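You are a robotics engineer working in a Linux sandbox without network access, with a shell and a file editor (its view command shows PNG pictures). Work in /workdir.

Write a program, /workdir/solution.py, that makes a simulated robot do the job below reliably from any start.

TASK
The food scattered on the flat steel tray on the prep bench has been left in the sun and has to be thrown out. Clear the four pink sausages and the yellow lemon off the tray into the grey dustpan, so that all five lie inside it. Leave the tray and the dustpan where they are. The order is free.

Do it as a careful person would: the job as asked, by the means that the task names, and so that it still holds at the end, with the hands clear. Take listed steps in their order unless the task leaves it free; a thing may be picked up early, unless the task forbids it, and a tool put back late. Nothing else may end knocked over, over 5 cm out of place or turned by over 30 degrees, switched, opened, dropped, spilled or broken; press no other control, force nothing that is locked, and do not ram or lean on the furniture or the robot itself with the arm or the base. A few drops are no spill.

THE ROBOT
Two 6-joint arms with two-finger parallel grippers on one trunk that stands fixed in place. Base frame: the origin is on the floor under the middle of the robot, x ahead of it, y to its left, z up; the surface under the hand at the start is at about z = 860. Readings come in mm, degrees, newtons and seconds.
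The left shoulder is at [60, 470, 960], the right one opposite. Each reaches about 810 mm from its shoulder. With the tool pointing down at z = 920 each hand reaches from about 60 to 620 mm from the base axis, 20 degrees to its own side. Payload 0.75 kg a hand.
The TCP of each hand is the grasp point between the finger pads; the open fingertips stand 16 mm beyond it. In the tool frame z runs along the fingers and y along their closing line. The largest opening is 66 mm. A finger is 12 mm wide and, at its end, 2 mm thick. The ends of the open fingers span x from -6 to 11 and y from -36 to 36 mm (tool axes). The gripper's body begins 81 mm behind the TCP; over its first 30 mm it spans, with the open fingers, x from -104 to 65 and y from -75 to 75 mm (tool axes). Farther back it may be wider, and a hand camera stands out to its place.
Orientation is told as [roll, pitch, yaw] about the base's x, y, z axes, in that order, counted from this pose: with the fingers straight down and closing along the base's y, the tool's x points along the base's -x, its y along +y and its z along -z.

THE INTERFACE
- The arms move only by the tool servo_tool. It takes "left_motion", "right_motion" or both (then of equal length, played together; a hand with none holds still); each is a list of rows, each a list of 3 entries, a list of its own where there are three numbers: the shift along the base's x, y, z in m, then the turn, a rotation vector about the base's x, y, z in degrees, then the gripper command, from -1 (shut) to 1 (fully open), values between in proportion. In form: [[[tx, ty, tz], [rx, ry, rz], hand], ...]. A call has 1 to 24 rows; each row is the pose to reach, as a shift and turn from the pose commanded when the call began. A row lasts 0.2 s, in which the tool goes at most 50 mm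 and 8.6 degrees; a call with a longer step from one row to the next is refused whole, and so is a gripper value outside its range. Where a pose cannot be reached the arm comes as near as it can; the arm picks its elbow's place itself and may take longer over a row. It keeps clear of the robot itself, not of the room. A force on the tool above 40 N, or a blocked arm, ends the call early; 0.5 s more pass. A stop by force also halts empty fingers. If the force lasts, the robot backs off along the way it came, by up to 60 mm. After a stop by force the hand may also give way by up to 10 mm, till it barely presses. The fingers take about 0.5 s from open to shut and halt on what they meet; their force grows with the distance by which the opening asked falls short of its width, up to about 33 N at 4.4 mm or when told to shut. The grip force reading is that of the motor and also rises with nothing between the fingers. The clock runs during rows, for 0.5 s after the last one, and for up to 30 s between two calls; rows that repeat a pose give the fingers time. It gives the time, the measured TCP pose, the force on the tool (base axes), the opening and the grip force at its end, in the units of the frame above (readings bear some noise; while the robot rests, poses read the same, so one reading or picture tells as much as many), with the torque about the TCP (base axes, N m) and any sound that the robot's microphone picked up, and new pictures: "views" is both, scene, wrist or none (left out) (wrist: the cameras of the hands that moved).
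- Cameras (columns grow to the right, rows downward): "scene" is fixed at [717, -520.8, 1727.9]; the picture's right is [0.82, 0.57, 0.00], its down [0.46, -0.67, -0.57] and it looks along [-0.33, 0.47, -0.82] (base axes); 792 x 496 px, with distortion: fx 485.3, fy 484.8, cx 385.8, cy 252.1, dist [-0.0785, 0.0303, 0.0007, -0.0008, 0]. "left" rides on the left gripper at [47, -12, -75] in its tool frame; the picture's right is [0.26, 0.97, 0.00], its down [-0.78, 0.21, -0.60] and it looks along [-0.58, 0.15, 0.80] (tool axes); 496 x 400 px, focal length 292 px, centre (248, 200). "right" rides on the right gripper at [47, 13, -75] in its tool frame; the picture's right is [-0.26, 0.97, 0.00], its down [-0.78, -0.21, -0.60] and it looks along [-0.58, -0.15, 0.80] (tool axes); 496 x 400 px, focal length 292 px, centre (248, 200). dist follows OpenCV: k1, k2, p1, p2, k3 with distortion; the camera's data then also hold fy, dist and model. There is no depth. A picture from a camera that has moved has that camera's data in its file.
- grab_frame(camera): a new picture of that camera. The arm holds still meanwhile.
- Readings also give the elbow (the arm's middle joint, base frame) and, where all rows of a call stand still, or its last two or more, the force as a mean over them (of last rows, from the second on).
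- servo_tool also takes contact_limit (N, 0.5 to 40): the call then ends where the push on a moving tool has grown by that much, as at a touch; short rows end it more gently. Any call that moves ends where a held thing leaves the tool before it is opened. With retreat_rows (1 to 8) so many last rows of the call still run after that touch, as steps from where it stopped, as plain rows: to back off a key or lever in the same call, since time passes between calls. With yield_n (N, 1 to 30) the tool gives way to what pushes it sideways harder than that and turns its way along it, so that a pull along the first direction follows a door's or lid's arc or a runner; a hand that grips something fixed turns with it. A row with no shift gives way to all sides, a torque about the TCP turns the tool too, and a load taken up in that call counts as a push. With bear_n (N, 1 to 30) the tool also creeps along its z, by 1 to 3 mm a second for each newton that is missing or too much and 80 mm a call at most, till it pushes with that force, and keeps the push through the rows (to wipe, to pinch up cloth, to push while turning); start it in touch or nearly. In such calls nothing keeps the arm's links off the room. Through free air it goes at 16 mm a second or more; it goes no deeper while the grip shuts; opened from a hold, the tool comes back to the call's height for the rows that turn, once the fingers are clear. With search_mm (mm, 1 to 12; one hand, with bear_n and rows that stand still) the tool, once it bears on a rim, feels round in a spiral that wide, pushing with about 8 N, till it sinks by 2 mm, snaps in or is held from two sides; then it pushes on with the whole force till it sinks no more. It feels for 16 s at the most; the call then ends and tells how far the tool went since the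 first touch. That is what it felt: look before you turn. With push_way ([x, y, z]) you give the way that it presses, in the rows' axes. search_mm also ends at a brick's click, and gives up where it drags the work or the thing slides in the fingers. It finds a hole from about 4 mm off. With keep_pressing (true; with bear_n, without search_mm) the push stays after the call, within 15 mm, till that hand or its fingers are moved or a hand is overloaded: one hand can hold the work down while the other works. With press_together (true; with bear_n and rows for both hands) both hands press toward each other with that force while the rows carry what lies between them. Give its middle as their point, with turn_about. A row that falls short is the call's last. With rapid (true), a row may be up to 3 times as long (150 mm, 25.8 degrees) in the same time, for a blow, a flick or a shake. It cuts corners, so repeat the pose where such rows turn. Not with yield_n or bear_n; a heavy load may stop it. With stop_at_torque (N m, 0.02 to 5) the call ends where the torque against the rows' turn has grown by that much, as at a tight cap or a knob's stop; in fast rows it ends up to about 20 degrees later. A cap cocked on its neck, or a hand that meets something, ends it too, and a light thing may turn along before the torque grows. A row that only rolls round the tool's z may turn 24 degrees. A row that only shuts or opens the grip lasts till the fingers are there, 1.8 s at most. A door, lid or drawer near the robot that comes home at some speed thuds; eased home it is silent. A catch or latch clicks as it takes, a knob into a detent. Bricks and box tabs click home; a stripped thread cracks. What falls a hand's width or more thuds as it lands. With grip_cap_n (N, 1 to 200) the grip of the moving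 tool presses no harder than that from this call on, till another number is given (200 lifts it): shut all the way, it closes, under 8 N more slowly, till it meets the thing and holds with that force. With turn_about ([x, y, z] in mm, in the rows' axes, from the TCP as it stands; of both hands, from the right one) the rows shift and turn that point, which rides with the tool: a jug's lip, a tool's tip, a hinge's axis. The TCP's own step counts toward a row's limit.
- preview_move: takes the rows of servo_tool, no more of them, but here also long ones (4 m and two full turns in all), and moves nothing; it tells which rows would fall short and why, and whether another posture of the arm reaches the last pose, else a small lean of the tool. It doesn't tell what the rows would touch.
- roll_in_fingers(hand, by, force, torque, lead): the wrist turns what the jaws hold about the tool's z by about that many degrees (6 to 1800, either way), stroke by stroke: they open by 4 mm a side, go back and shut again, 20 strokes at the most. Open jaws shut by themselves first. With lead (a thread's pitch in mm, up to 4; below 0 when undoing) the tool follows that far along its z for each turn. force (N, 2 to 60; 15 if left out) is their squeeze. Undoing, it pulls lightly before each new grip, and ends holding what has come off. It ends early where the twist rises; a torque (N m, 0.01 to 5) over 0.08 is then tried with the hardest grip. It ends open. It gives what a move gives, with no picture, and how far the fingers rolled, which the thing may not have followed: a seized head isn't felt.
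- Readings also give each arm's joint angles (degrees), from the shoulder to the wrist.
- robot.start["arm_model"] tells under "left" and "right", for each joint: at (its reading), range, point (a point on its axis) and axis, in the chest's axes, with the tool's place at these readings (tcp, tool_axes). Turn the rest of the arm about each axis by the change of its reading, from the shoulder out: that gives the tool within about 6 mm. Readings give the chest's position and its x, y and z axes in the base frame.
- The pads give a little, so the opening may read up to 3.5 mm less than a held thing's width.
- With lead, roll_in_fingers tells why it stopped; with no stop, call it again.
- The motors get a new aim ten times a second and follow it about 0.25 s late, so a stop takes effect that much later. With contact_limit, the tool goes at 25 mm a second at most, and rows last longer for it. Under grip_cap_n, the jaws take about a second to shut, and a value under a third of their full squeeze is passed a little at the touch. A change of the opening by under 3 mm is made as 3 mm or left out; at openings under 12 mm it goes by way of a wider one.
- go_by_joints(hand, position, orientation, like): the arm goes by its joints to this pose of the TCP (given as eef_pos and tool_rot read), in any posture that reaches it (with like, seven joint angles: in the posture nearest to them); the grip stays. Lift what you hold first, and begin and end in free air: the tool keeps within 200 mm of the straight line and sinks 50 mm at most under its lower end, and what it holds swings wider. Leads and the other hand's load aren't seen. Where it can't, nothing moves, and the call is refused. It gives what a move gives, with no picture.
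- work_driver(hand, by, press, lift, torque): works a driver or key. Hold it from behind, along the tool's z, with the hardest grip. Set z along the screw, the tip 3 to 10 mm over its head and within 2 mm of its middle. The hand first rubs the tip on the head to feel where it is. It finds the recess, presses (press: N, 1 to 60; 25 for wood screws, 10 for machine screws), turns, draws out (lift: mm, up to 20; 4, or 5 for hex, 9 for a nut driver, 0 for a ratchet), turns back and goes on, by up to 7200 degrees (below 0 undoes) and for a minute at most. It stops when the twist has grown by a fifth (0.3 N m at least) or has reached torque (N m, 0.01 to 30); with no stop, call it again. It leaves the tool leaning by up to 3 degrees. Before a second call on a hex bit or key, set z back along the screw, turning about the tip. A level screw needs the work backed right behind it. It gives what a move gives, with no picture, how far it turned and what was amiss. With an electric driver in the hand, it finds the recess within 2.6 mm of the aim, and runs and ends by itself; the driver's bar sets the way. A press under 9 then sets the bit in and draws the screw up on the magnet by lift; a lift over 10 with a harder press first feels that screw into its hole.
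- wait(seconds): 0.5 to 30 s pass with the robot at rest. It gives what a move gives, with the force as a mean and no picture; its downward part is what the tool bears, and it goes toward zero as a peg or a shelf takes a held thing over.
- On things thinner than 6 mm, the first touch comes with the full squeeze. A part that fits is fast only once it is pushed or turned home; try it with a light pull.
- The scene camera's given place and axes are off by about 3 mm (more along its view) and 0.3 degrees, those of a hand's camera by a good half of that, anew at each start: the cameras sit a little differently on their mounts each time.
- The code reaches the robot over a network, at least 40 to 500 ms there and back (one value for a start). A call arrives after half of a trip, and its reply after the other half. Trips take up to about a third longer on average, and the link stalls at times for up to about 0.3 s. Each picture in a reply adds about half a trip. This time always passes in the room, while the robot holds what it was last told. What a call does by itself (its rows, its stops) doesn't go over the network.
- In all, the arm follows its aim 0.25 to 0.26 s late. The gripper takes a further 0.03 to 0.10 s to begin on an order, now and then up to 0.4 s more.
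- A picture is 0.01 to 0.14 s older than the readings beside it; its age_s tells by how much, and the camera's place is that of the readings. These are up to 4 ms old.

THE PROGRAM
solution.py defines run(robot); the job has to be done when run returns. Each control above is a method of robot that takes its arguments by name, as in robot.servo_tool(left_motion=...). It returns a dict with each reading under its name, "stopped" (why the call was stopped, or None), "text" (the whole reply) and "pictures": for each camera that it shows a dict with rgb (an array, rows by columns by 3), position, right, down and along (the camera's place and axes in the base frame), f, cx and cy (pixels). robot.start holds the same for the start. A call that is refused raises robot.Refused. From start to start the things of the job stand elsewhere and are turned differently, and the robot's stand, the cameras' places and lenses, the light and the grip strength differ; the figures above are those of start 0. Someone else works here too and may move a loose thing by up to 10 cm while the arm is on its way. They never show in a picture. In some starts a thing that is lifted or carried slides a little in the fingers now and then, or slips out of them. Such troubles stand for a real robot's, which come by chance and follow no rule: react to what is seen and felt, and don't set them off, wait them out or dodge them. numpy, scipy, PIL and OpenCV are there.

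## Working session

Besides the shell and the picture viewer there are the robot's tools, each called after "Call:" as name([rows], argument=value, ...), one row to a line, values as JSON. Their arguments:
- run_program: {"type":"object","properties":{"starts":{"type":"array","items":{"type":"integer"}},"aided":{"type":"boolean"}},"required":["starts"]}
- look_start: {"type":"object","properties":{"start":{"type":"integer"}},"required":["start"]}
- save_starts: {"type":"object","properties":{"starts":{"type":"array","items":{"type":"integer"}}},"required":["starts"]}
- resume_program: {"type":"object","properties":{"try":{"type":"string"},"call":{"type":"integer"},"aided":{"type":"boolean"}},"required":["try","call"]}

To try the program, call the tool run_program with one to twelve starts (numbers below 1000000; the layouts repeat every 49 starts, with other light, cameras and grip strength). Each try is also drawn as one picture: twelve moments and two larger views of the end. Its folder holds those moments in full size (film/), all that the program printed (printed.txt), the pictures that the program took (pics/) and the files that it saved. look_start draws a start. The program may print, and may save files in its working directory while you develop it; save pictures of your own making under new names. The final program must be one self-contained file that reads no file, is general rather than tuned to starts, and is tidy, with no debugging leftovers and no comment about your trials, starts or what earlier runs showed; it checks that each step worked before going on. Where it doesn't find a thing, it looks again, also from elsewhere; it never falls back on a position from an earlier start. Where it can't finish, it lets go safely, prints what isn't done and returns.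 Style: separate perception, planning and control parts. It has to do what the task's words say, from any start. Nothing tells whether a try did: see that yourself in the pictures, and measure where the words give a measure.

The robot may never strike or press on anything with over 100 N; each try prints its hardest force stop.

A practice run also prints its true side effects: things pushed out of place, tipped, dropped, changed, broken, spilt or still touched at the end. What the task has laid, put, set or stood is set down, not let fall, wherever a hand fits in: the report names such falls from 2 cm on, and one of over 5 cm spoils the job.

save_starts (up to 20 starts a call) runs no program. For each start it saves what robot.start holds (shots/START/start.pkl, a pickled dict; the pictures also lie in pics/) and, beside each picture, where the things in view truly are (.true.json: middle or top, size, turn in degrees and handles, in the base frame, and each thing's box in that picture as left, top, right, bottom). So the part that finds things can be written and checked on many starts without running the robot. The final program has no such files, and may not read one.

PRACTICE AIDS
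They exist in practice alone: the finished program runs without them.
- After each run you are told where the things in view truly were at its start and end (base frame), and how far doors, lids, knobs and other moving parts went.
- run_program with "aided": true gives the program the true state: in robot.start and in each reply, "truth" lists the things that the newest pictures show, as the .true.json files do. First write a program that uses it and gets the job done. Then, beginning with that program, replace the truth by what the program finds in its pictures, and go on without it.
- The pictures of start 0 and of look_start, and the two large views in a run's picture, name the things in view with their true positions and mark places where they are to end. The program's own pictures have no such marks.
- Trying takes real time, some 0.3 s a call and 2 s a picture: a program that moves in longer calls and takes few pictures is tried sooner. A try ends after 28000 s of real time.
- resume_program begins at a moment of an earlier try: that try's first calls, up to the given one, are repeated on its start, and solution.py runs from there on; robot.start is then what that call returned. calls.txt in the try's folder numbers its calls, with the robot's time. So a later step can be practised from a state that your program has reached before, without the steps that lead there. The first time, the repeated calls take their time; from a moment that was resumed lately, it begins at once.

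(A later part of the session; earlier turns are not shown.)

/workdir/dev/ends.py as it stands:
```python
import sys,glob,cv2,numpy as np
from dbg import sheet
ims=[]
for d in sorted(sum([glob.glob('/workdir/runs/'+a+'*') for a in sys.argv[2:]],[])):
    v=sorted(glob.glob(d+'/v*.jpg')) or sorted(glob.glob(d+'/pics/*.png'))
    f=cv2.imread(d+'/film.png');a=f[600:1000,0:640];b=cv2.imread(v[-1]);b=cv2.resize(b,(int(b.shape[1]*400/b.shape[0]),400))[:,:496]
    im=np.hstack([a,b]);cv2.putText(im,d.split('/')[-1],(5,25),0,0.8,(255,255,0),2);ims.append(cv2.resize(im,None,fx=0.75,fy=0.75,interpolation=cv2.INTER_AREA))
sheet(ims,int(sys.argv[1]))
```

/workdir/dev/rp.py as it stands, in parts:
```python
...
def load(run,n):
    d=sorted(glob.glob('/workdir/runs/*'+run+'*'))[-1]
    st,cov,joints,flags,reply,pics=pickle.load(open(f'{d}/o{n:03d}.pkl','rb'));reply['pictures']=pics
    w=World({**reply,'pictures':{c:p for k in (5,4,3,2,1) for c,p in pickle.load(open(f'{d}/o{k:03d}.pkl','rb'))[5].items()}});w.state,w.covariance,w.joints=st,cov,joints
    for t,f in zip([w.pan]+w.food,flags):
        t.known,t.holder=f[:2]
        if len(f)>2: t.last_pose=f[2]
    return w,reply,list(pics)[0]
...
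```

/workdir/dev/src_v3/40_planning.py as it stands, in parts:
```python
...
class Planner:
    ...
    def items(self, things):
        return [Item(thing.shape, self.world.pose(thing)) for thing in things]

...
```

View /workdir/dev/m0.png

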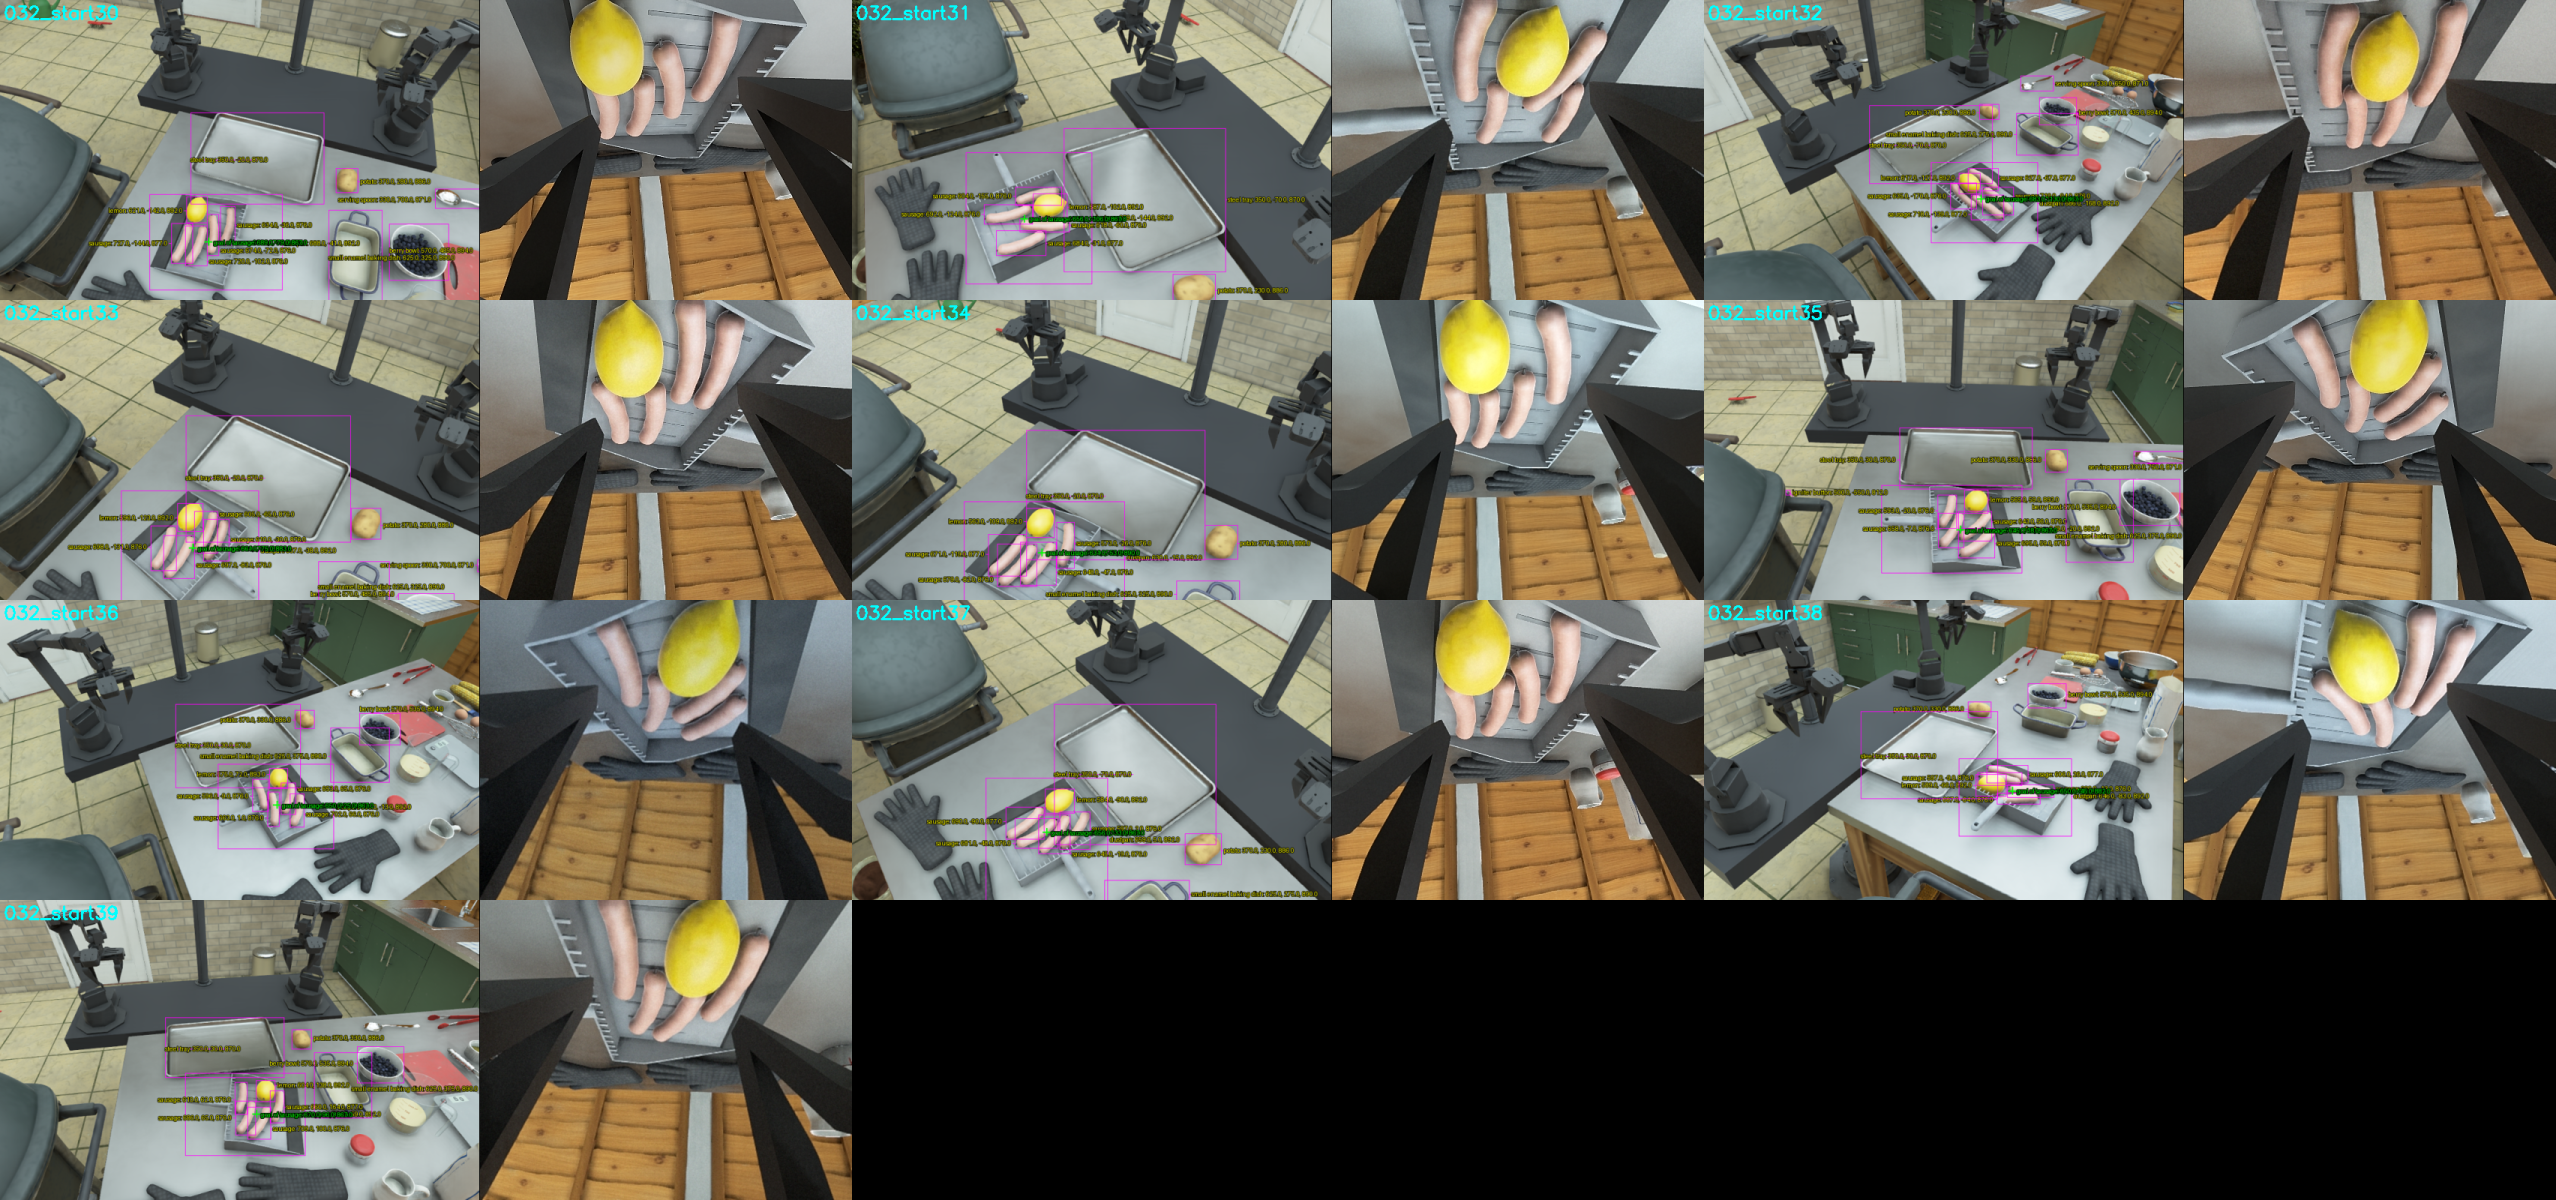

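```bash
cd /workdir/runs; for i in 30 31 32 33 34 35 36 37 38 39; do echo "== $i $(wc -l < 032_start$i/calls.txt)"; cat 032_start$i/printed.txt; done; cut -c1-200 032_start32/calls.txt | head -60
```

```text
== 30 172
The four sausages and the lemon lie in the dustpan.
== 31 176
The four sausages and the lemon lie in the dustpan.
== 32 213
The four sausages and the lemon lie in the dustpan.
== 33 169
The four sausages and the lemon lie in the dustpan.
== 34 186
The four sausages and the lemon lie in the dustpan.
== 35 178
The four sausages and the lemon lie in the dustpan.
== 36 181
The four sausages and the lemon lie in the dustpan.
== 37 193
The four sausages and the lemon lie in the dustpan.
== 38 178
The four sausages and the lemon lie in the dustpan.
== 39 189
The four sausages and the lemon lie in the dustpan.
1 6.6 s servo_tool
2 8.9 s servo_tool
3 9.0 s grab_frame
4 12.2 s servo_tool
5 14.5 s servo_tool
6 14.6 s grab_frame
7 17.4 s servo_tool
8 17.4 s grab_frame
9 28.2 s servo_tool
10 28.2 s grab_frame
11 31.1 s servo_tool
12 31.1 s grab_frame
13 32.5 s servo_tool
14 32.5 s grab_frame
15 33.6 s servo_tool
16 33.7 s grab_frame
17 35.4 s servo_tool
18 35.5 s grab_frame
19 36.6 s servo_tool
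20 36.7 s grab_frame
21 37.8 s servo_tool
22 38.8 s servo_tool
23 39.7 s servo_tool
24 41.9 s servo_tool
25 41.9 s grab_frame
26 44.4 s servo_tool
27 45.6 s servo_tool
28 47.9 s servo_tool
29 48.0 s grab_frame
30 52.8 s servo_tool
31 52.9 s grab_frame
32 57.4 s servo_tool
33 57.4 s grab_frame
34 60.7 s servo_tool
35 60.7 s grab_frame
36 62.6 s servo_tool
37 62.6 s grab_frame
38 64.3 s servo_tool
39 64.4 s grab_frame
40 66.0 s servo_tool
41 66.0 s grab_frame
42 67.7 s servo_tool
43 68.6 s servo_tool
44 68.7 s grab_frame
45 70.9 s servo_tool
46 70.9 s grab_frame
47 74.6 s servo_tool
48 75.8 s servo_tool
49 78.2 s servo_tool
50 78.2 s grab_frame
51 82.6 s servo_tool
52 82.6 s grab_frame
53 84.5 s servo_tool
54 84.5 s grab_frame
55 85.8 s servo_tool
56 85.8 s grab_frame
57 87.0 s servo_tool
58 87.9 s servo_tool
59 88.0 s grab_frame
60 89.0 s servo_tool
```

View /workdir/runs/032_start32/film.png

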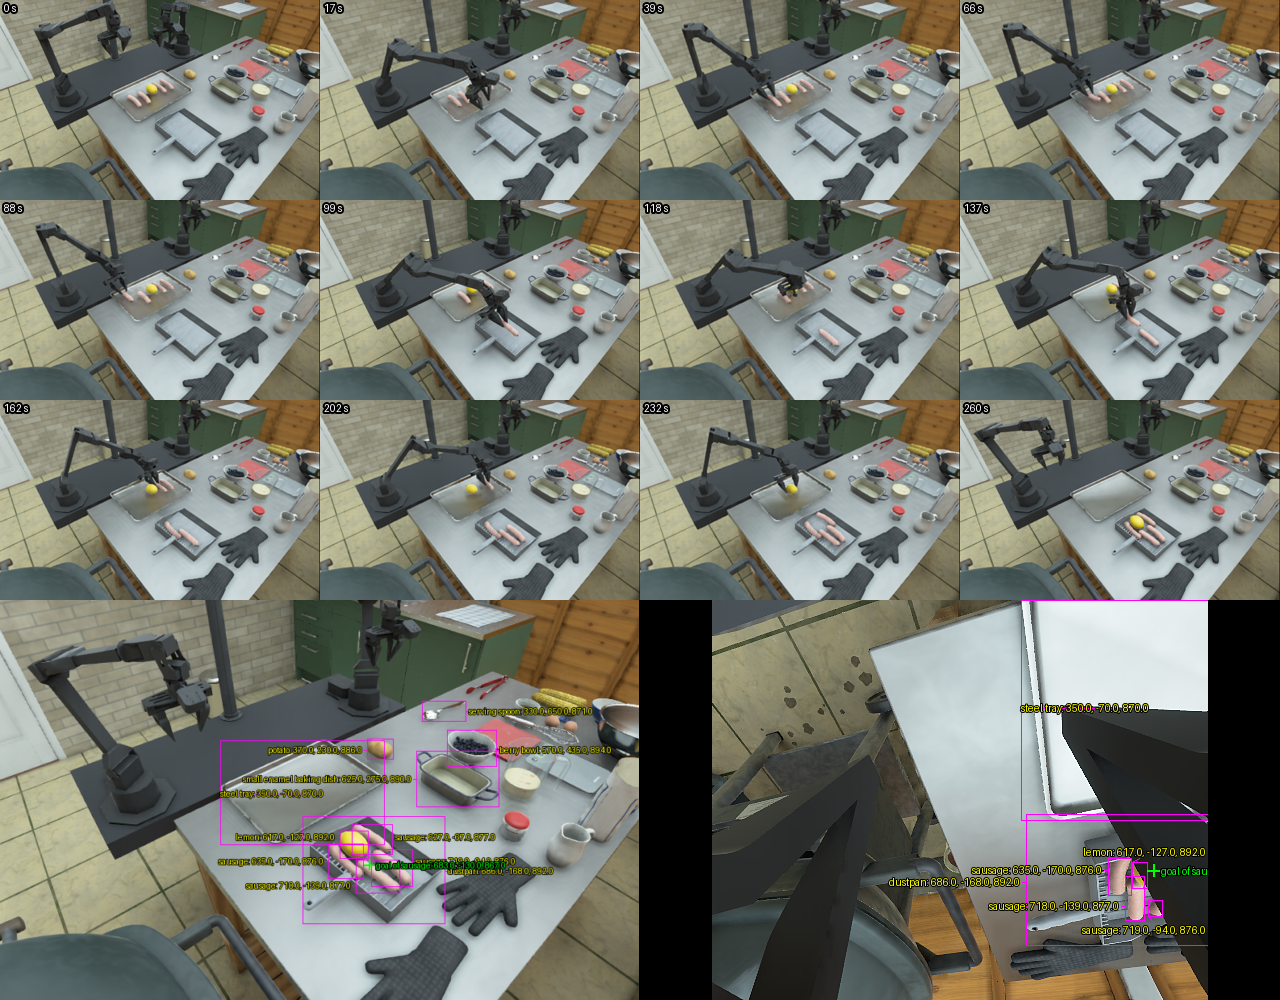

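Call:
run_program(starts=[40,41,42,43,44,45,46,47,48])

```text
start 40: the program ran to its end; ended at 341 s after 184 calls; force stops 0; side effects: none; picture: runs/033_start40/film.png
truly, at the start (base frame, mm): lemon middle [340.0, 35.0, 892.0], turned 0.0 degrees; dustpan middle [656.0, -62.0, 892.0], turned 91.0 degrees; sausage middle [350.0, -90.0, 876.0], turned 2.0 degrees; sausage middle [360.0, -30.0, 876.0], turned -2.0 degrees; sausage middle [345.0, 95.0, 876.0], turned 2.0 degrees; sausage middle [350.0, 150.0, 876.0], turned 0.0 degrees; potato middle [370.0, 330.0, 886.0], turned 0.0 degrees; steel tray middle [350.0, 30.0, 870.0], turned -90.0 degrees; small enamel baking dish middle [625.0, 375.0, 890.0], turned 0.0 degrees
truly, at the end (base frame, mm): lemon middle [593.0, -60.0, 892.0], turned 21.0 degrees; dustpan middle [656.0, -59.0, 892.0], turned 91.0 degrees; sausage middle [665.0, -38.0, 876.0], turned 48.0 degrees; sausage middle [601.0, 32.0, 877.0], turned -14.0 degrees; sausage middle [602.0, 2.0, 876.0], turned -10.0 degrees; sausage middle [698.0, 30.0, 876.0], turned -29.0 degrees; potato middle [370.0, 330.0, 886.0], turned 0.0 degrees; steel tray middle [350.0, 30.0, 870.0], turned -90.0 degrees; berry bowl middle [570.0, 535.0, 894.0], turned -90.0 degrees; small enamel baking dish middle [625.0, 375.0, 890.0], turned 0.0 degrees
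truly, parts that move: dial turns from 0 (shut) to 355 (open) degrees: 0 at the start, 0 to 0 on the way, 0 at the end
The four sausages and the lemon lie in the dustpan.

start 41: the program ran to its end; ended at 268 s after 177 calls; force stops 0; side effects: none; picture: runs/033_start41/film.png
truly, at the start (base frame, mm): lemon middle [340.0, 35.0, 892.0], turned 0.0 degrees; dustpan middle [648.0, 98.0, 892.0], turned -93.0 degrees; sausage middle [350.0, -90.0, 876.0], turned 2.0 degrees; sausage middle [360.0, -30.0, 876.0], turned -2.0 degrees; sausage middle [345.0, 95.0, 876.0], turned 2.0 degrees; sausage middle [350.0, 150.0, 876.0], turned 0.0 degrees; steel tray middle [350.0, 30.0, 870.0], turned -90.0 degrees; potato middle [370.0, 330.0, 886.0], turned 0.0 degrees
truly, at the end (base frame, mm): lemon middle [561.0, 17.0, 892.0], turned -55.0 degrees; dustpan middle [648.0, 98.0, 892.0], turned -93.0 degrees; sausage middle [670.0, 3.0, 877.0], turned 10.0 degrees; sausage middle [586.0, 74.0, 876.0], turned -44.0 degrees; sausage middle [632.0, 75.0, 876.0], turned 130.0 degrees; sausage middle [694.0, 69.0, 876.0], turned -32.0 degrees; potato middle [370.0, 330.0, 886.0], turned 0.0 degrees; steel tray middle [350.0, 30.0, 870.0], turned -90.0 degrees; berry bowl middle [570.0, 535.0, 894.0], turned -90.0 degrees; small enamel baking dish middle [625.0, 375.0, 890.0], turned 0.0 degrees; serving spoon middle [330.0, 750.0, 871.0], turned -90.0 degrees
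truly, parts that move: igniter button slides from 0 (shut) to 6 (open) mm: -0 at the start, -0 to -0 on the way, -0 at the end; dial turns from 0 (shut) to 355 (open) degrees: 0 at the start, 0 to 0 on the way, 0 at the end
The four sausages and the lemon lie in the dustpan.

start 42: the program ran to its end; ended at 265 s after 190 calls; force stops 0; side effects: none; picture: runs/033_start42/film.png
truly, at the start (base frame, mm): lemon middle [340.0, 135.0, 892.0], turned 0.0 degrees; dustpan middle [672.0, 67.0, 892.0], turned 93.0 degrees; sausage middle [350.0, 10.0, 876.0], turned 2.0 degrees; sausage middle [360.0, 70.0, 876.0], turned -2.0 degrees; sausage middle [345.0, 195.0, 876.0], turned 2.0 degrees; sausage middle [350.0, 250.0, 876.0], turned 0.0 degrees; steel tray middle [350.0, 130.0, 870.0], turned -90.0 degrees; potato middle [370.0, 430.0, 886.0], turned 0.0 degrees; igniter button middle [500.0, -450.0, 812.0], slid to -0.0 (shut 0.0, open 6.0); thermometer needle middle [592.0, -762.0, 1135.0], turned to -0.0 degrees (shut 0.0, open 255.0); small enamel baking dish middle [625.0, 475.0, 890.0], turned 0.0 degrees
truly, at the end (base frame, mm): lemon middle [724.0, 169.0, 893.0], turned -11.0 degrees; dustpan middle [671.0, 70.0, 892.0], turned 92.0 degrees; sausage middle [615.0, 167.0, 877.0], turned -14.0 degrees; sausage middle [615.0, 127.0, 876.0], turned -13.0 degrees; sausage middle [617.0, 91.0, 876.0], turned -4.0 degrees; sausage middle [620.0, 58.0, 876.0], turned 1.0 degrees; potato middle [370.0, 430.0, 886.0], turned 0.0 degrees; steel tray middle [350.0, 130.0, 870.0], turned -90.0 degrees; igniter button middle [500.0, -450.0, 812.0], slid to -0.0 (shut 0.0, open 6.0)
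truly, parts that move: igniter button slides from 0 (shut) to 6 (open) mm: -0 at the start, -0 to -0 on the way, -0 at the end; thermometer needle turns from 0 (shut) to 255 (open) degrees: -0 at the start, -0 to -0 on the way, -0 at the end; dial turns from 0 (shut) to 355 (open) degrees: 0 at the start, 0 to 0 on the way, 0 at the end
The four sausages and the lemon lie in the dustpan.

start 43: the program ran to its end; ended at 261 s after 181 calls; force stops 0; side effects: none; picture: runs/033_start43/film.png
truly, at the start (base frame, mm): lemon middle [340.0, 85.0, 892.0], turned 0.0 degrees; dustpan middle [630.0, -73.0, 892.0], turned 91.0 degrees; sausage middle [350.0, -40.0, 876.0], turned 2.0 degrees; sausage middle [360.0, 20.0, 876.0], turned -2.0 degrees; sausage middle [345.0, 145.0, 876.0], turned 2.0 degrees; sausage middle [350.0, 200.0, 876.0], turned 0.0 degrees; steel tray middle [350.0, 80.0, 870.0], turned -90.0 degrees; potato middle [370.0, 380.0, 886.0], turned 0.0 degrees
truly, at the end (base frame, mm): lemon middle [560.0, -74.0, 892.0], turned -26.0 degrees; dustpan middle [630.0, -71.0, 892.0], turned 91.0 degrees; sausage middle [649.0, -48.0, 876.0], turned 46.0 degrees; sausage middle [599.0, 13.0, 876.0], turned -29.0 degrees; sausage middle [572.0, -5.0, 876.0], turned 151.0 degrees; sausage middle [679.0, 22.0, 876.0], turned -22.0 degrees; potato middle [370.0, 380.0, 886.0], turned 0.0 degrees; steel tray middle [350.0, 80.0, 870.0], turned -90.0 degrees; igniter button middle [500.0, -500.0, 812.0], slid to -0.0 (shut 0.0, open 6.0)
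truly, parts that move: dial turns from 0 (shut) to 355 (open) degrees: 0 at the start, 0 to 0 on the way, 0 at the end; igniter button slides from 0 (shut) to 6 (open) mm: -0 at the start, -0 to -0 on the way, -0 at the end
The four sausages and the lemon lie in the dustpan.

start 44: the program ran to its end; ended at 208 s after 173 calls; force stops 0; side effects: none; picture: runs/033_start44/film.png
truly, at the start (base frame, mm): lemon middle [340.0, -65.0, 892.0], turned 0.0 degrees; dustpan middle [685.0, -191.0, 892.0], turned 87.0 degrees; sausage middle [350.0, -190.0, 876.0], turned 2.0 degrees; sausage middle [360.0, -130.0, 876.0], turned -2.0 degrees; sausage middle [345.0, -5.0, 876.0], turned 2.0 degrees; sausage middle [350.0, 50.0, 876.0], turned 0.0 degrees; steel tray middle [350.0, -70.0, 870.0], turned -90.0 degrees; potato middle [370.0, 230.0, 886.0], turned 0.0 degrees
truly, at the end (base frame, mm): lemon middle [611.0, -137.0, 892.0], turned 18.0 degrees; dustpan middle [685.0, -191.0, 892.0], turned 87.0 degrees; sausage middle [646.0, -89.0, 877.0], turned -5.0 degrees; sausage middle [741.0, -161.0, 876.0], turned 19.0 degrees; sausage middle [724.0, -124.0, 876.0], turned 17.0 degrees; sausage middle [630.0, -193.0, 876.0], turned -14.0 degrees; potato middle [370.0, 230.0, 886.0], turned 0.0 degrees; serving spoon middle [330.0, 650.0, 871.0], turned -90.0 degrees; steel tray middle [350.0, -70.0, 870.0], turned -90.0 degrees; berry bowl middle [570.0, 435.0, 894.0], turned -90.0 degrees
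truly, parts that move: dial turns from 0 (shut) to 355 (open) degrees: 0 at the start, 0 to 0 on the way, 0 at the end
The four sausages and the lemon lie in the dustpan.

start 45: the program ran to its end; ended at 379 s after 186 calls; force stops 0; side effects: none; picture: runs/033_start45/film.png
truly, at the start (base frame, mm): lemon middle [340.0, 35.0, 892.0], turned 0.0 degrees; dustpan middle [650.0, -65.0, 892.0], turned 89.0 degrees; sausage middle [350.0, -90.0, 876.0], turned 2.0 degrees; sausage middle [360.0, -30.0, 876.0], turned -2.0 degrees; sausage middle [345.0, 95.0, 876.0], turned 2.0 degrees; sausage middle [350.0, 150.0, 876.0], turned 0.0 degrees; steel tray middle [350.0, 30.0, 870.0], turned -90.0 degrees; potato middle [370.0, 330.0, 886.0], turned 0.0 degrees; small enamel baking dish middle [625.0, 375.0, 890.0], turned 0.0 degrees
truly, at the end (base frame, mm): lemon middle [584.0, -54.0, 892.0], turned -16.0 degrees; dustpan middle [650.0, -64.0, 892.0], turned 89.0 degrees; sausage middle [664.0, -43.0, 876.0], turned 45.0 degrees; sausage middle [598.0, 35.0, 877.0], turned -19.0 degrees; sausage middle [597.0, 0.0, 876.0], turned -17.0 degrees; sausage middle [700.0, 31.0, 877.0], turned -23.0 degrees; potato middle [370.0, 330.0, 886.0], turned 0.0 degrees; steel tray middle [350.0, 30.0, 870.0], turned -90.0 degrees; berry bowl middle [570.0, 535.0, 894.0], turned -90.0 degrees; small enamel baking dish middle [625.0, 375.0, 890.0], turned 0.0 degrees
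truly, parts that move: igniter button slides from 0 (shut) to 6 (open) mm: -0 at the start, -0 to -0 on the way, -0 at the end; dial turns from 0 (shut) to 355 (open) degrees: 0 at the start, 0 to 0 on the way, 0 at the end
The four sausages and the lemon lie in the dustpan.

start 46: the program ran to its end; ended at 269 s after 176 calls; force stops 0; side effects: none; picture: runs/033_start46/film.png
truly, at the start (base frame, mm): lemon middle [340.0, -65.0, 892.0], turned 0.0 degrees; dustpan middle [659.0, -122.0, 892.0], turned 87.0 degrees; sausage middle [350.0, -190.0, 876.0], turned 2.0 degrees; sausage middle [360.0, -130.0, 876.0], turned -2.0 degrees; sausage middle [345.0, -5.0, 876.0], turned 2.0 degrees; sausage middle [350.0, 50.0, 876.0], turned 0.0 degrees; steel tray middle [350.0, -70.0, 870.0], turned -90.0 degrees; potato middle [370.0, 230.0, 886.0], turned 0.0 degrees
truly, at the end (base frame, mm): lemon middle [590.0, -110.0, 892.0], turned 41.0 degrees; dustpan middle [659.0, -122.0, 892.0], turned 87.0 degrees; sausage middle [610.0, -14.0, 877.0], turned 8.0 degrees; sausage middle [692.0, -54.0, 876.0], turned 24.0 degrees; sausage middle [672.0, -104.0, 876.0], turned 34.0 degrees; sausage middle [606.0, -49.0, 876.0], turned 15.0 degrees; potato middle [370.0, 230.0, 886.0], turned 0.0 degrees; serving spoon middle [330.0, 650.0, 871.0], turned -90.0 degrees; steel tray middle [350.0, -70.0, 870.0], turned -90.0 degrees; berry bowl middle [570.0, 435.0, 894.0], turned -90.0 degrees
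truly, parts that move: dial turns from 0 (shut) to 355 (open) degrees: 0 at the start, 0 to 0 on the way, 0 at the end
The four sausages and the lemon lie in the dustpan.

start 47: the program ran to its end; ended at 247 s after 183 calls; force stops 0; side effects: none; picture: runs/033_start47/film.png
truly, at the start (base frame, mm): lemon middle [340.0, -65.0, 892.0], turned 0.0 degrees; dustpan middle [676.0, -14.0, 892.0], turned -88.0 degrees; sausage middle [350.0, -190.0, 876.0], turned 2.0 degrees; sausage middle [360.0, -130.0, 876.0], turned -2.0 degrees; sausage middle [345.0, -5.0, 876.0], turned 2.0 degrees; sausage middle [350.0, 50.0, 876.0], turned 0.0 degrees; steel tray middle [350.0, -70.0, 870.0], turned -90.0 degrees; potato middle [370.0, 230.0, 886.0], turned 0.0 degrees
truly, at the end (base frame, mm): lemon middle [617.0, -114.0, 892.0], turned 16.0 degrees; dustpan middle [676.0, -15.0, 892.0], turned -88.0 degrees; sausage middle [626.0, -52.0, 876.0], turned 18.0 degrees; sausage middle [622.0, -11.0, 876.0], turned 8.0 degrees; sausage middle [721.0, -117.0, 877.0], turned 2.0 degrees; sausage middle [710.0, -66.0, 876.0], turned 3.0 degrees; potato middle [370.0, 230.0, 886.0], turned 0.0 degrees; serving spoon middle [330.0, 650.0, 871.0], turned -90.0 degrees; steel tray middle [350.0, -70.0, 870.0], turned -90.0 degrees; berry bowl middle [570.0, 435.0, 894.0], turned -90.0 degrees
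truly, parts that move: dial turns from 0 (shut) to 355 (open) degrees: 0 at the start, 0 to 0 on the way, 0 at the end
The four sausages and the lemon lie in the dustpan.

start 48: the program ran to its end; ended at 211 s after 178 calls; force stops 0; side effects: none; picture: runs/033_start48/film.png
truly, at the start (base frame, mm): lemon middle [340.0, 85.0, 892.0], turned 0.0 degrees; dustpan middle [645.0, 7.0, 892.0], turned 86.0 degrees; sausage middle [350.0, -40.0, 876.0], turned 2.0 degrees; sausage middle [360.0, 20.0, 876.0], turned -2.0 degrees; sausage middle [345.0, 145.0, 876.0], turned 2.0 degrees; sausage middle [350.0, 200.0, 876.0], turned 0.0 degrees; potato middle [370.0, 380.0, 886.0], turned 0.0 degrees; steel tray middle [350.0, 80.0, 870.0], turned -90.0 degrees; small enamel baking dish middle [625.0, 425.0, 890.0], turned 0.0 degrees
truly, at the end (base frame, mm): lemon middle [573.0, 73.0, 892.0], turned -35.0 degrees; dustpan middle [645.0, 7.0, 892.0], turned 86.0 degrees; sausage middle [589.0, 7.0, 876.0], turned -13.0 degrees; sausage middle [649.0, 106.0, 877.0], turned -18.0 degrees; sausage middle [667.0, 17.0, 876.0], turned -26.0 degrees; sausage middle [681.0, 56.0, 876.0], turned -35.0 degrees; potato middle [370.0, 380.0, 886.0], turned 0.0 degrees; steel tray middle [350.0, 80.0, 870.0], turned -90.0 degrees; igniter button middle [500.0, -500.0, 812.0], slid to -0.0 (shut 0.0, open 6.0)
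truly, parts that move: igniter button slides from 0 (shut) to 6 (open) mm: -0 at the start, -0 to -0 on the way, -0 at the end; dial turns from 0 (shut) to 355 (open) degrees: 0 at the start, 0 to 0 on the way, 0 at the end
The four sausages and the lemon lie in the dustpan.
```

```bash
cd /workdir; md5sum solution.py runs/033_start40/solution.py runs/032_start30/solution.py; cd dev; python3 ends.py 3 033; ls -la m0.png; grep -n "PAN_\|SAUSAGE_\|LEMON_" /workdir/solution.py | head -50; ls /workdir/shots | head -60 | tr '\n' ' '
```

```text
5f4444698d6bcfa96a82dd693d7b3b93  solution.py
5f4444698d6bcfa96a82dd693d7b3b93  runs/033_start40/solution.py
5f4444698d6bcfa96a82dd693d7b3b93  runs/032_start30/solution.py
-rw-r--r-- 1 agent agent 3587520 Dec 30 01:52 m0.png
0 1 10 11 12 120 13 14 147 148 149 15 150 151 152 153 154 155 156 157 158 159 16 160 161 162 163 164 165 166 167 168 169 17 170 171 172 173 174 175 176 18 19 196 197 198 199 2 20 200 201 202 203 204 205 206 207 208 209 21 
```

View /workdir/dev/m0.png

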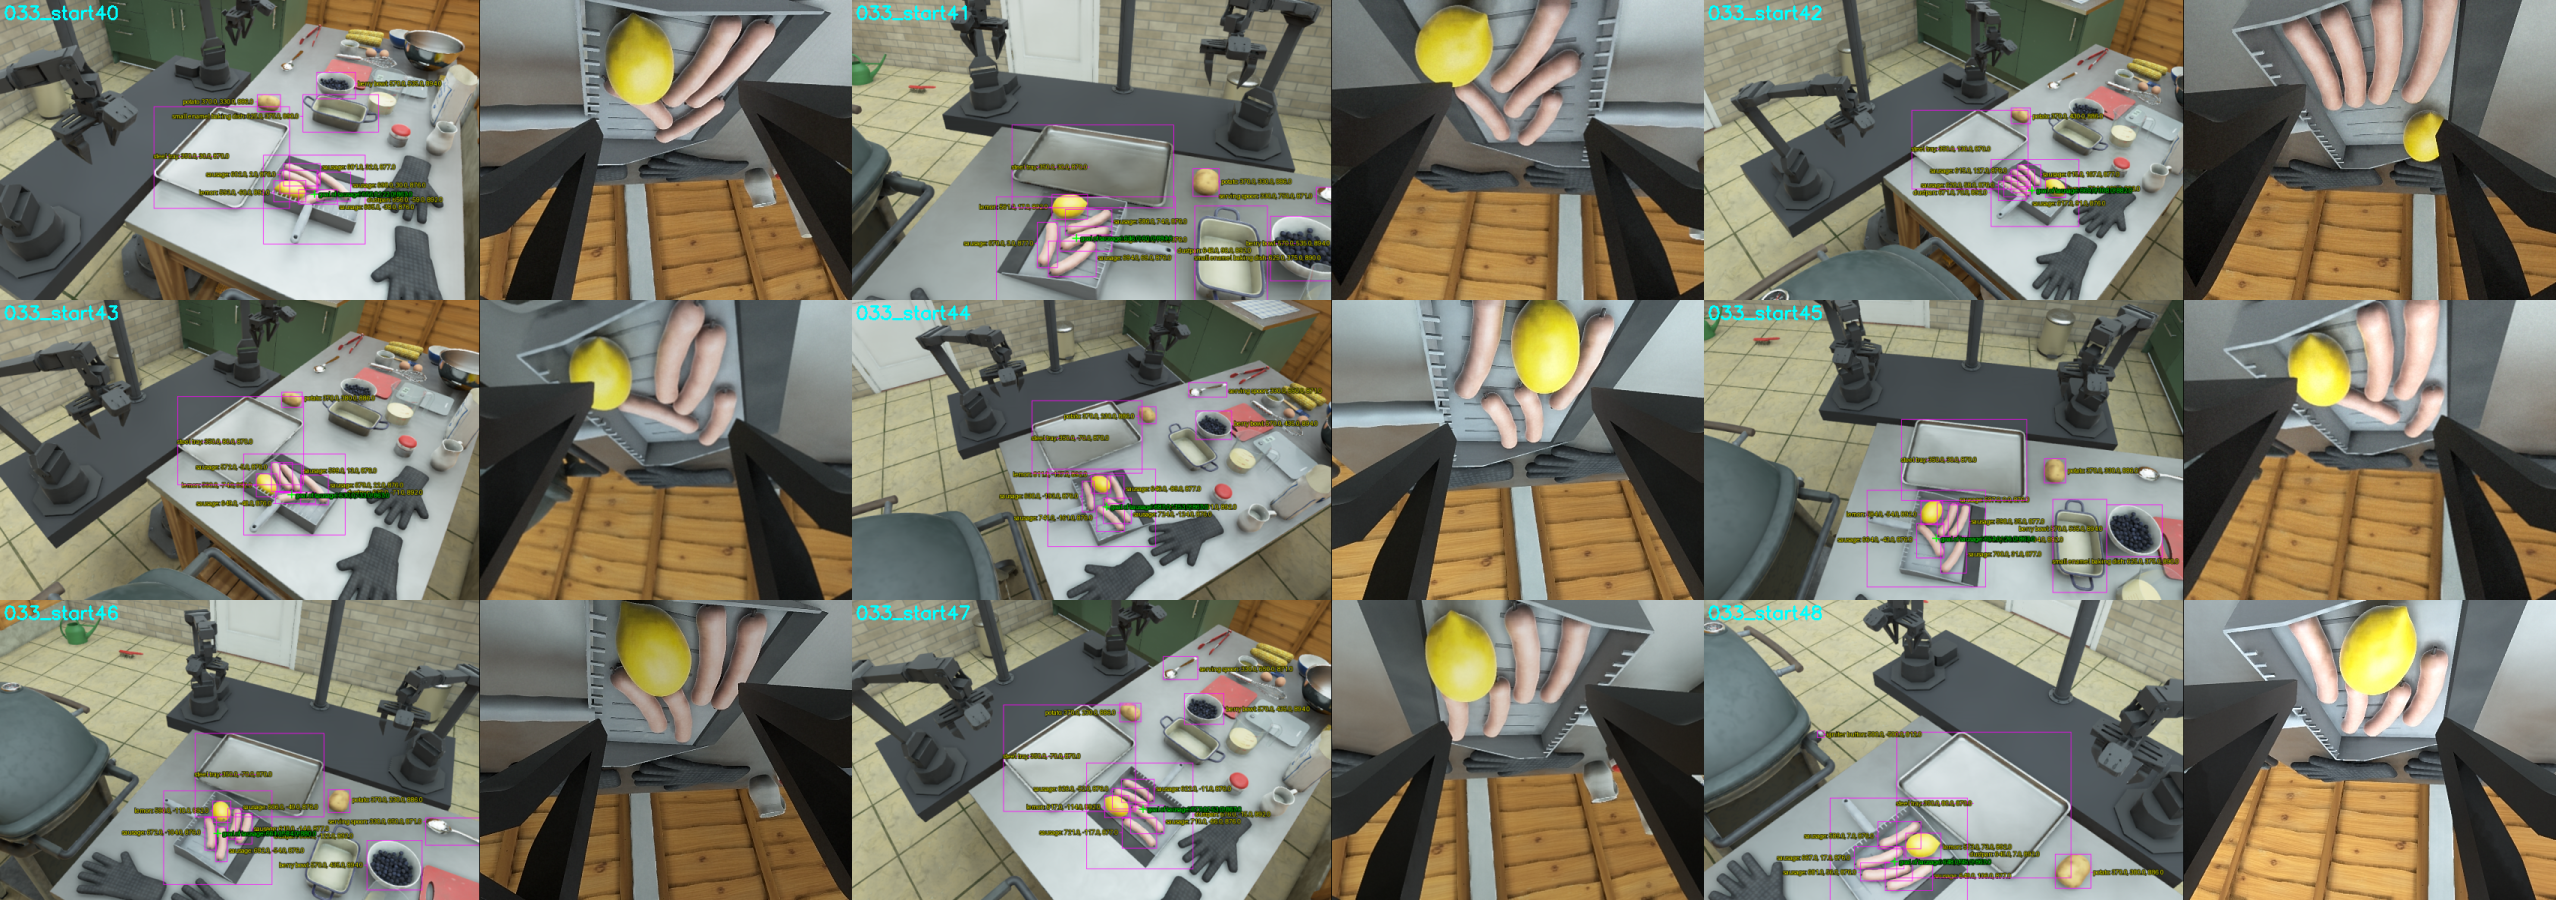

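```bash
cd /workdir/dev; cat > inside33.py <<'E'
import numpy as np, json, glob
D={40:((656,-59,91),(593,-60,21),[(665,-38,48),(601,32,-14),(602,2,-10),(698,30,-29)]),
41:((648,98,-93),(561,17,-55),[(670,3,10),(586,74,-44),(632,75,130),(694,69,-32)]),
42:((671,70,92),(724,169,-11),[(615,167,-14),(615,127,-13),(617,91,-4),(620,58,1)]),
43:((630,-71,91),(560,-74,-26),[(649,-48,46),(599,13,-29),(572,-5,151),(679,22,-22)]),
44:((685,-191,87),(611,-137,18),[(646,-89,-5),(741,-161,19),(724,-124,17),(630,-193,-14)]),
45:((650,-64,89),(584,-54,-16),[(664,-43,45),(598,35,-19),(597,0,-17),(700,31,-23)]),
46:((659,-122,87),(590,-110,41),[(610,-14,8),(692,-54,24),(672,-104,34),(606,-49,15)]),
47:((676,-15,-88),(617,-114,16),[(626,-52,18),(622,-11,8),(721,-117,2),(710,-66,3)]),
48:((645,7,86),(573,73,-35),[(589,7,-13),(649,106,-18),(667,17,-26),(681,56,-35)])}
t=json.load(open(sorted(glob.glob('/workdir/shots/0/pics/*scene*.true.json'))[0]))
for o in (t if isinstance(t,list) else t.get('things',t)):
    if isinstance(o,dict) and any(k in str(o.get('name')) for k in('dustpan','lemon','sausage')): print({k:v for k,v in o.items() if k!='box'})
for s,(p,l,S) in D.items():
    a=np.radians(p[2]);R=np.array([[np.cos(a),np.sin(a)],[-np.sin(a),np.cos(a)]])
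    out=[]
    for k,(x,y,t) in enumerate([l]+S):
        c=R@(np.array([x,y])-p[:2]);d=np.radians(t)-a
        if k==0: ex=np.hypot(40*np.cos(d),29*np.sin(d))
        else: ex=40*abs(np.cos(d))+14
        out.append('(%4.0f,%4.0f|front %3.0f)'%(c[0],c[1],c[0]+ex))
    print(s,*out)
E
python3 inside33.py; grep -n "^[A-Z_]* = " /workdir/solution.py | head -80; for d in 032_start32 032_start37 033_start42; do ls /workdir/runs/$d/pics/*.png | wc -l; done
```

```text
{'name': 'lemon', 'centre': [340.0, -15.0, 892.0], 'size': [84.0, 58.0, 57.0], 'yaw': 0.0, 'tilt': 0, 'foot_top_z': [864.0, 921.0]}
{'name': 'dustpan', 'centre': [635.0, -61.0, 892.0], 'size': [343.0, 245.0, 64.0], 'yaw': 93.0, 'tilt': 0, 'foot_top_z': [860.0, 924.0], 'handles': [[641.0, -179.0, 909.0]]}
{'name': 'sausage', 'centre': [350.0, -140.0, 876.0], 'size': [125.0, 30.0, 25.0], 'yaw': 2.0, 'tilt': 0, 'foot_top_z': [863.0, 889.0]}
{'name': 'sausage', 'centre': [360.0, -80.0, 876.0], 'size': [125.0, 30.0, 25.0], 'yaw': -2.0, 'tilt': 0, 'foot_top_z': [863.0, 889.0]}
{'name': 'sausage', 'centre': [345.0, 45.0, 876.0], 'size': [125.0, 30.0, 25.0], 'yaw': 2.0, 'tilt': 0, 'foot_top_z': [863.0, 889.0]}
{'name': 'sausage', 'centre': [350.0, 100.0, 876.0], 'size': [125.0, 30.0, 25.0], 'yaw': 0.0, 'tilt': 0, 'foot_top_z': [863.0, 889.0]}
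40 (   0,  63|front  31) (  21,  -9|front  64) (  92,  53|front 116) (  62,  53|front  84) (  88, -44|front 122)
41 (  85, -83|front 122) (  94,  27|front 117) (  27, -61|front  67) (  24, -15|front  67) (  27,  47|front  60)
42 (  97, -56|front 127) (  99,  53|front 124) (  59,  54|front  83) (  23,  53|front  41) ( -10,  51|front   4)
43 (  -2,  70|front  30) (  23, -19|front  65) (  85,  30|front 119) (  67,  57|front 101) (  92, -51|front 122)
44 (  50,  77|front  81) ( 100,  44|front 115) (  33, -54|front  62) (  69, -35|front  97) (  -5,  55|front  17)
45 (   9,  66|front  39) (  21, -14|front  64) (  98,  54|front 124) (  63,  54|front  88) (  96, -48|front 125)
46 (   8,  70|front  43) ( 105,  55|front 127) (  70, -29|front 102) (  19, -12|front  57) (  70,  57|front  96)
47 (  97, -62|front 127) (  35, -51|front  60) (  -6, -54|front  12) ( 104,  41|front 118) (  52,  32|front  67)
48 (  61,  76|front  93) (  -4,  56|front  16) (  99,   3|front 123) (  12, -21|front  40) (  51, -32|front  86)
17:BENCH = 860.0
18:HANDS = ("left", "right")
19:SIDE = {"left": 1, "right": -1}
20:OTHER = {"left": "right", "right": "left"}
22:OPEN = 66.0
24:DOWN = np.diag([-1.0, 1.0, -1.0, 1.0])
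298:FOOD = [LEMON] + 4 * [SAUSAGE]
301:GRIP_POINT = {SAUSAGE: np.array([4.0, 0.0, 9.5]), LEMON: np.array([4.0, 0.0, 4.0])}
304:BLADE = np.array([[8.2, 1.8, 16.9], [15.5, 12.9, -15], [-1, -0.1, 15.8], [-16.6, 4.2, -25],
306:KNUCKLE = np.array([[27, 5, -45], [27, 30, -45], [31, 5, -55], [31, 30, -55],
328:PLAN_CELL = 2.5
329:PLAN = np.dstack(np.meshgrid(np.arange(130, 950, PLAN_CELL), np.arange(-500, 500, PLAN_CELL)))
925:REACH = 578.0  # from shoulder to wrist, with the elbow still a little bent
926:CLEAR_HEIGHT = BENCH + 76.0  # above the food and the dustpan's handle
927:ENTRY_WIDTH = {SAUSAGE: 42.0, LEMON: OPEN}
928:RELEASE_WIDTH = {SAUSAGE: 31.0, LEMON: OPEN}
934:LOWEST = {SAUSAGE: np.array([0, 0, -14, -30, -110, 2, -360, -8, -30, -1]),
936:HIGHEST = {SAUSAGE: np.array([33, 45, 14, 115, 110, 14, 360, 8, 30, 1]),
938:DISLIKE = np.array([0.03, 0.015, 0.05, 0, 0, 0.1, 0, 0.1, 0.02, 0])
945:FINGER_HULL = np.vstack([np.linspace(BLADE[0], KNUCKLE[0], 7),
948:TIP_PATH = np.vstack([BLADE[[0, 2, 4]] - back * Z for back in range(0, 25, 3)])
949:LEFT_BODY_HULL = np.vstack([np.linspace((33, -75, -81), (33, 75, -81), 13),
1319:BEARING_FORCE = 11.0  # N
1427:PARKED = {hand: tool_pose([250, 330 * SIDE[hand], 1120]) for hand in HANDS}
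1428:SEARCH_SPOTS = [(x, y) for y in (-90, 90, -250, 250) for x in (340, 580)]
1429:DRAWN_BACK = 380.0  # the x to which a hand retreats when it hides the dustpan
1430:HELD_WIDTH = {SAUSAGE: (17.0, 26.5), LEMON: (46.0, 63.0)}
1431:GRIP_FORCE = 12.0  # N
1432:MOST_STEPS = 24
89
74
72
```

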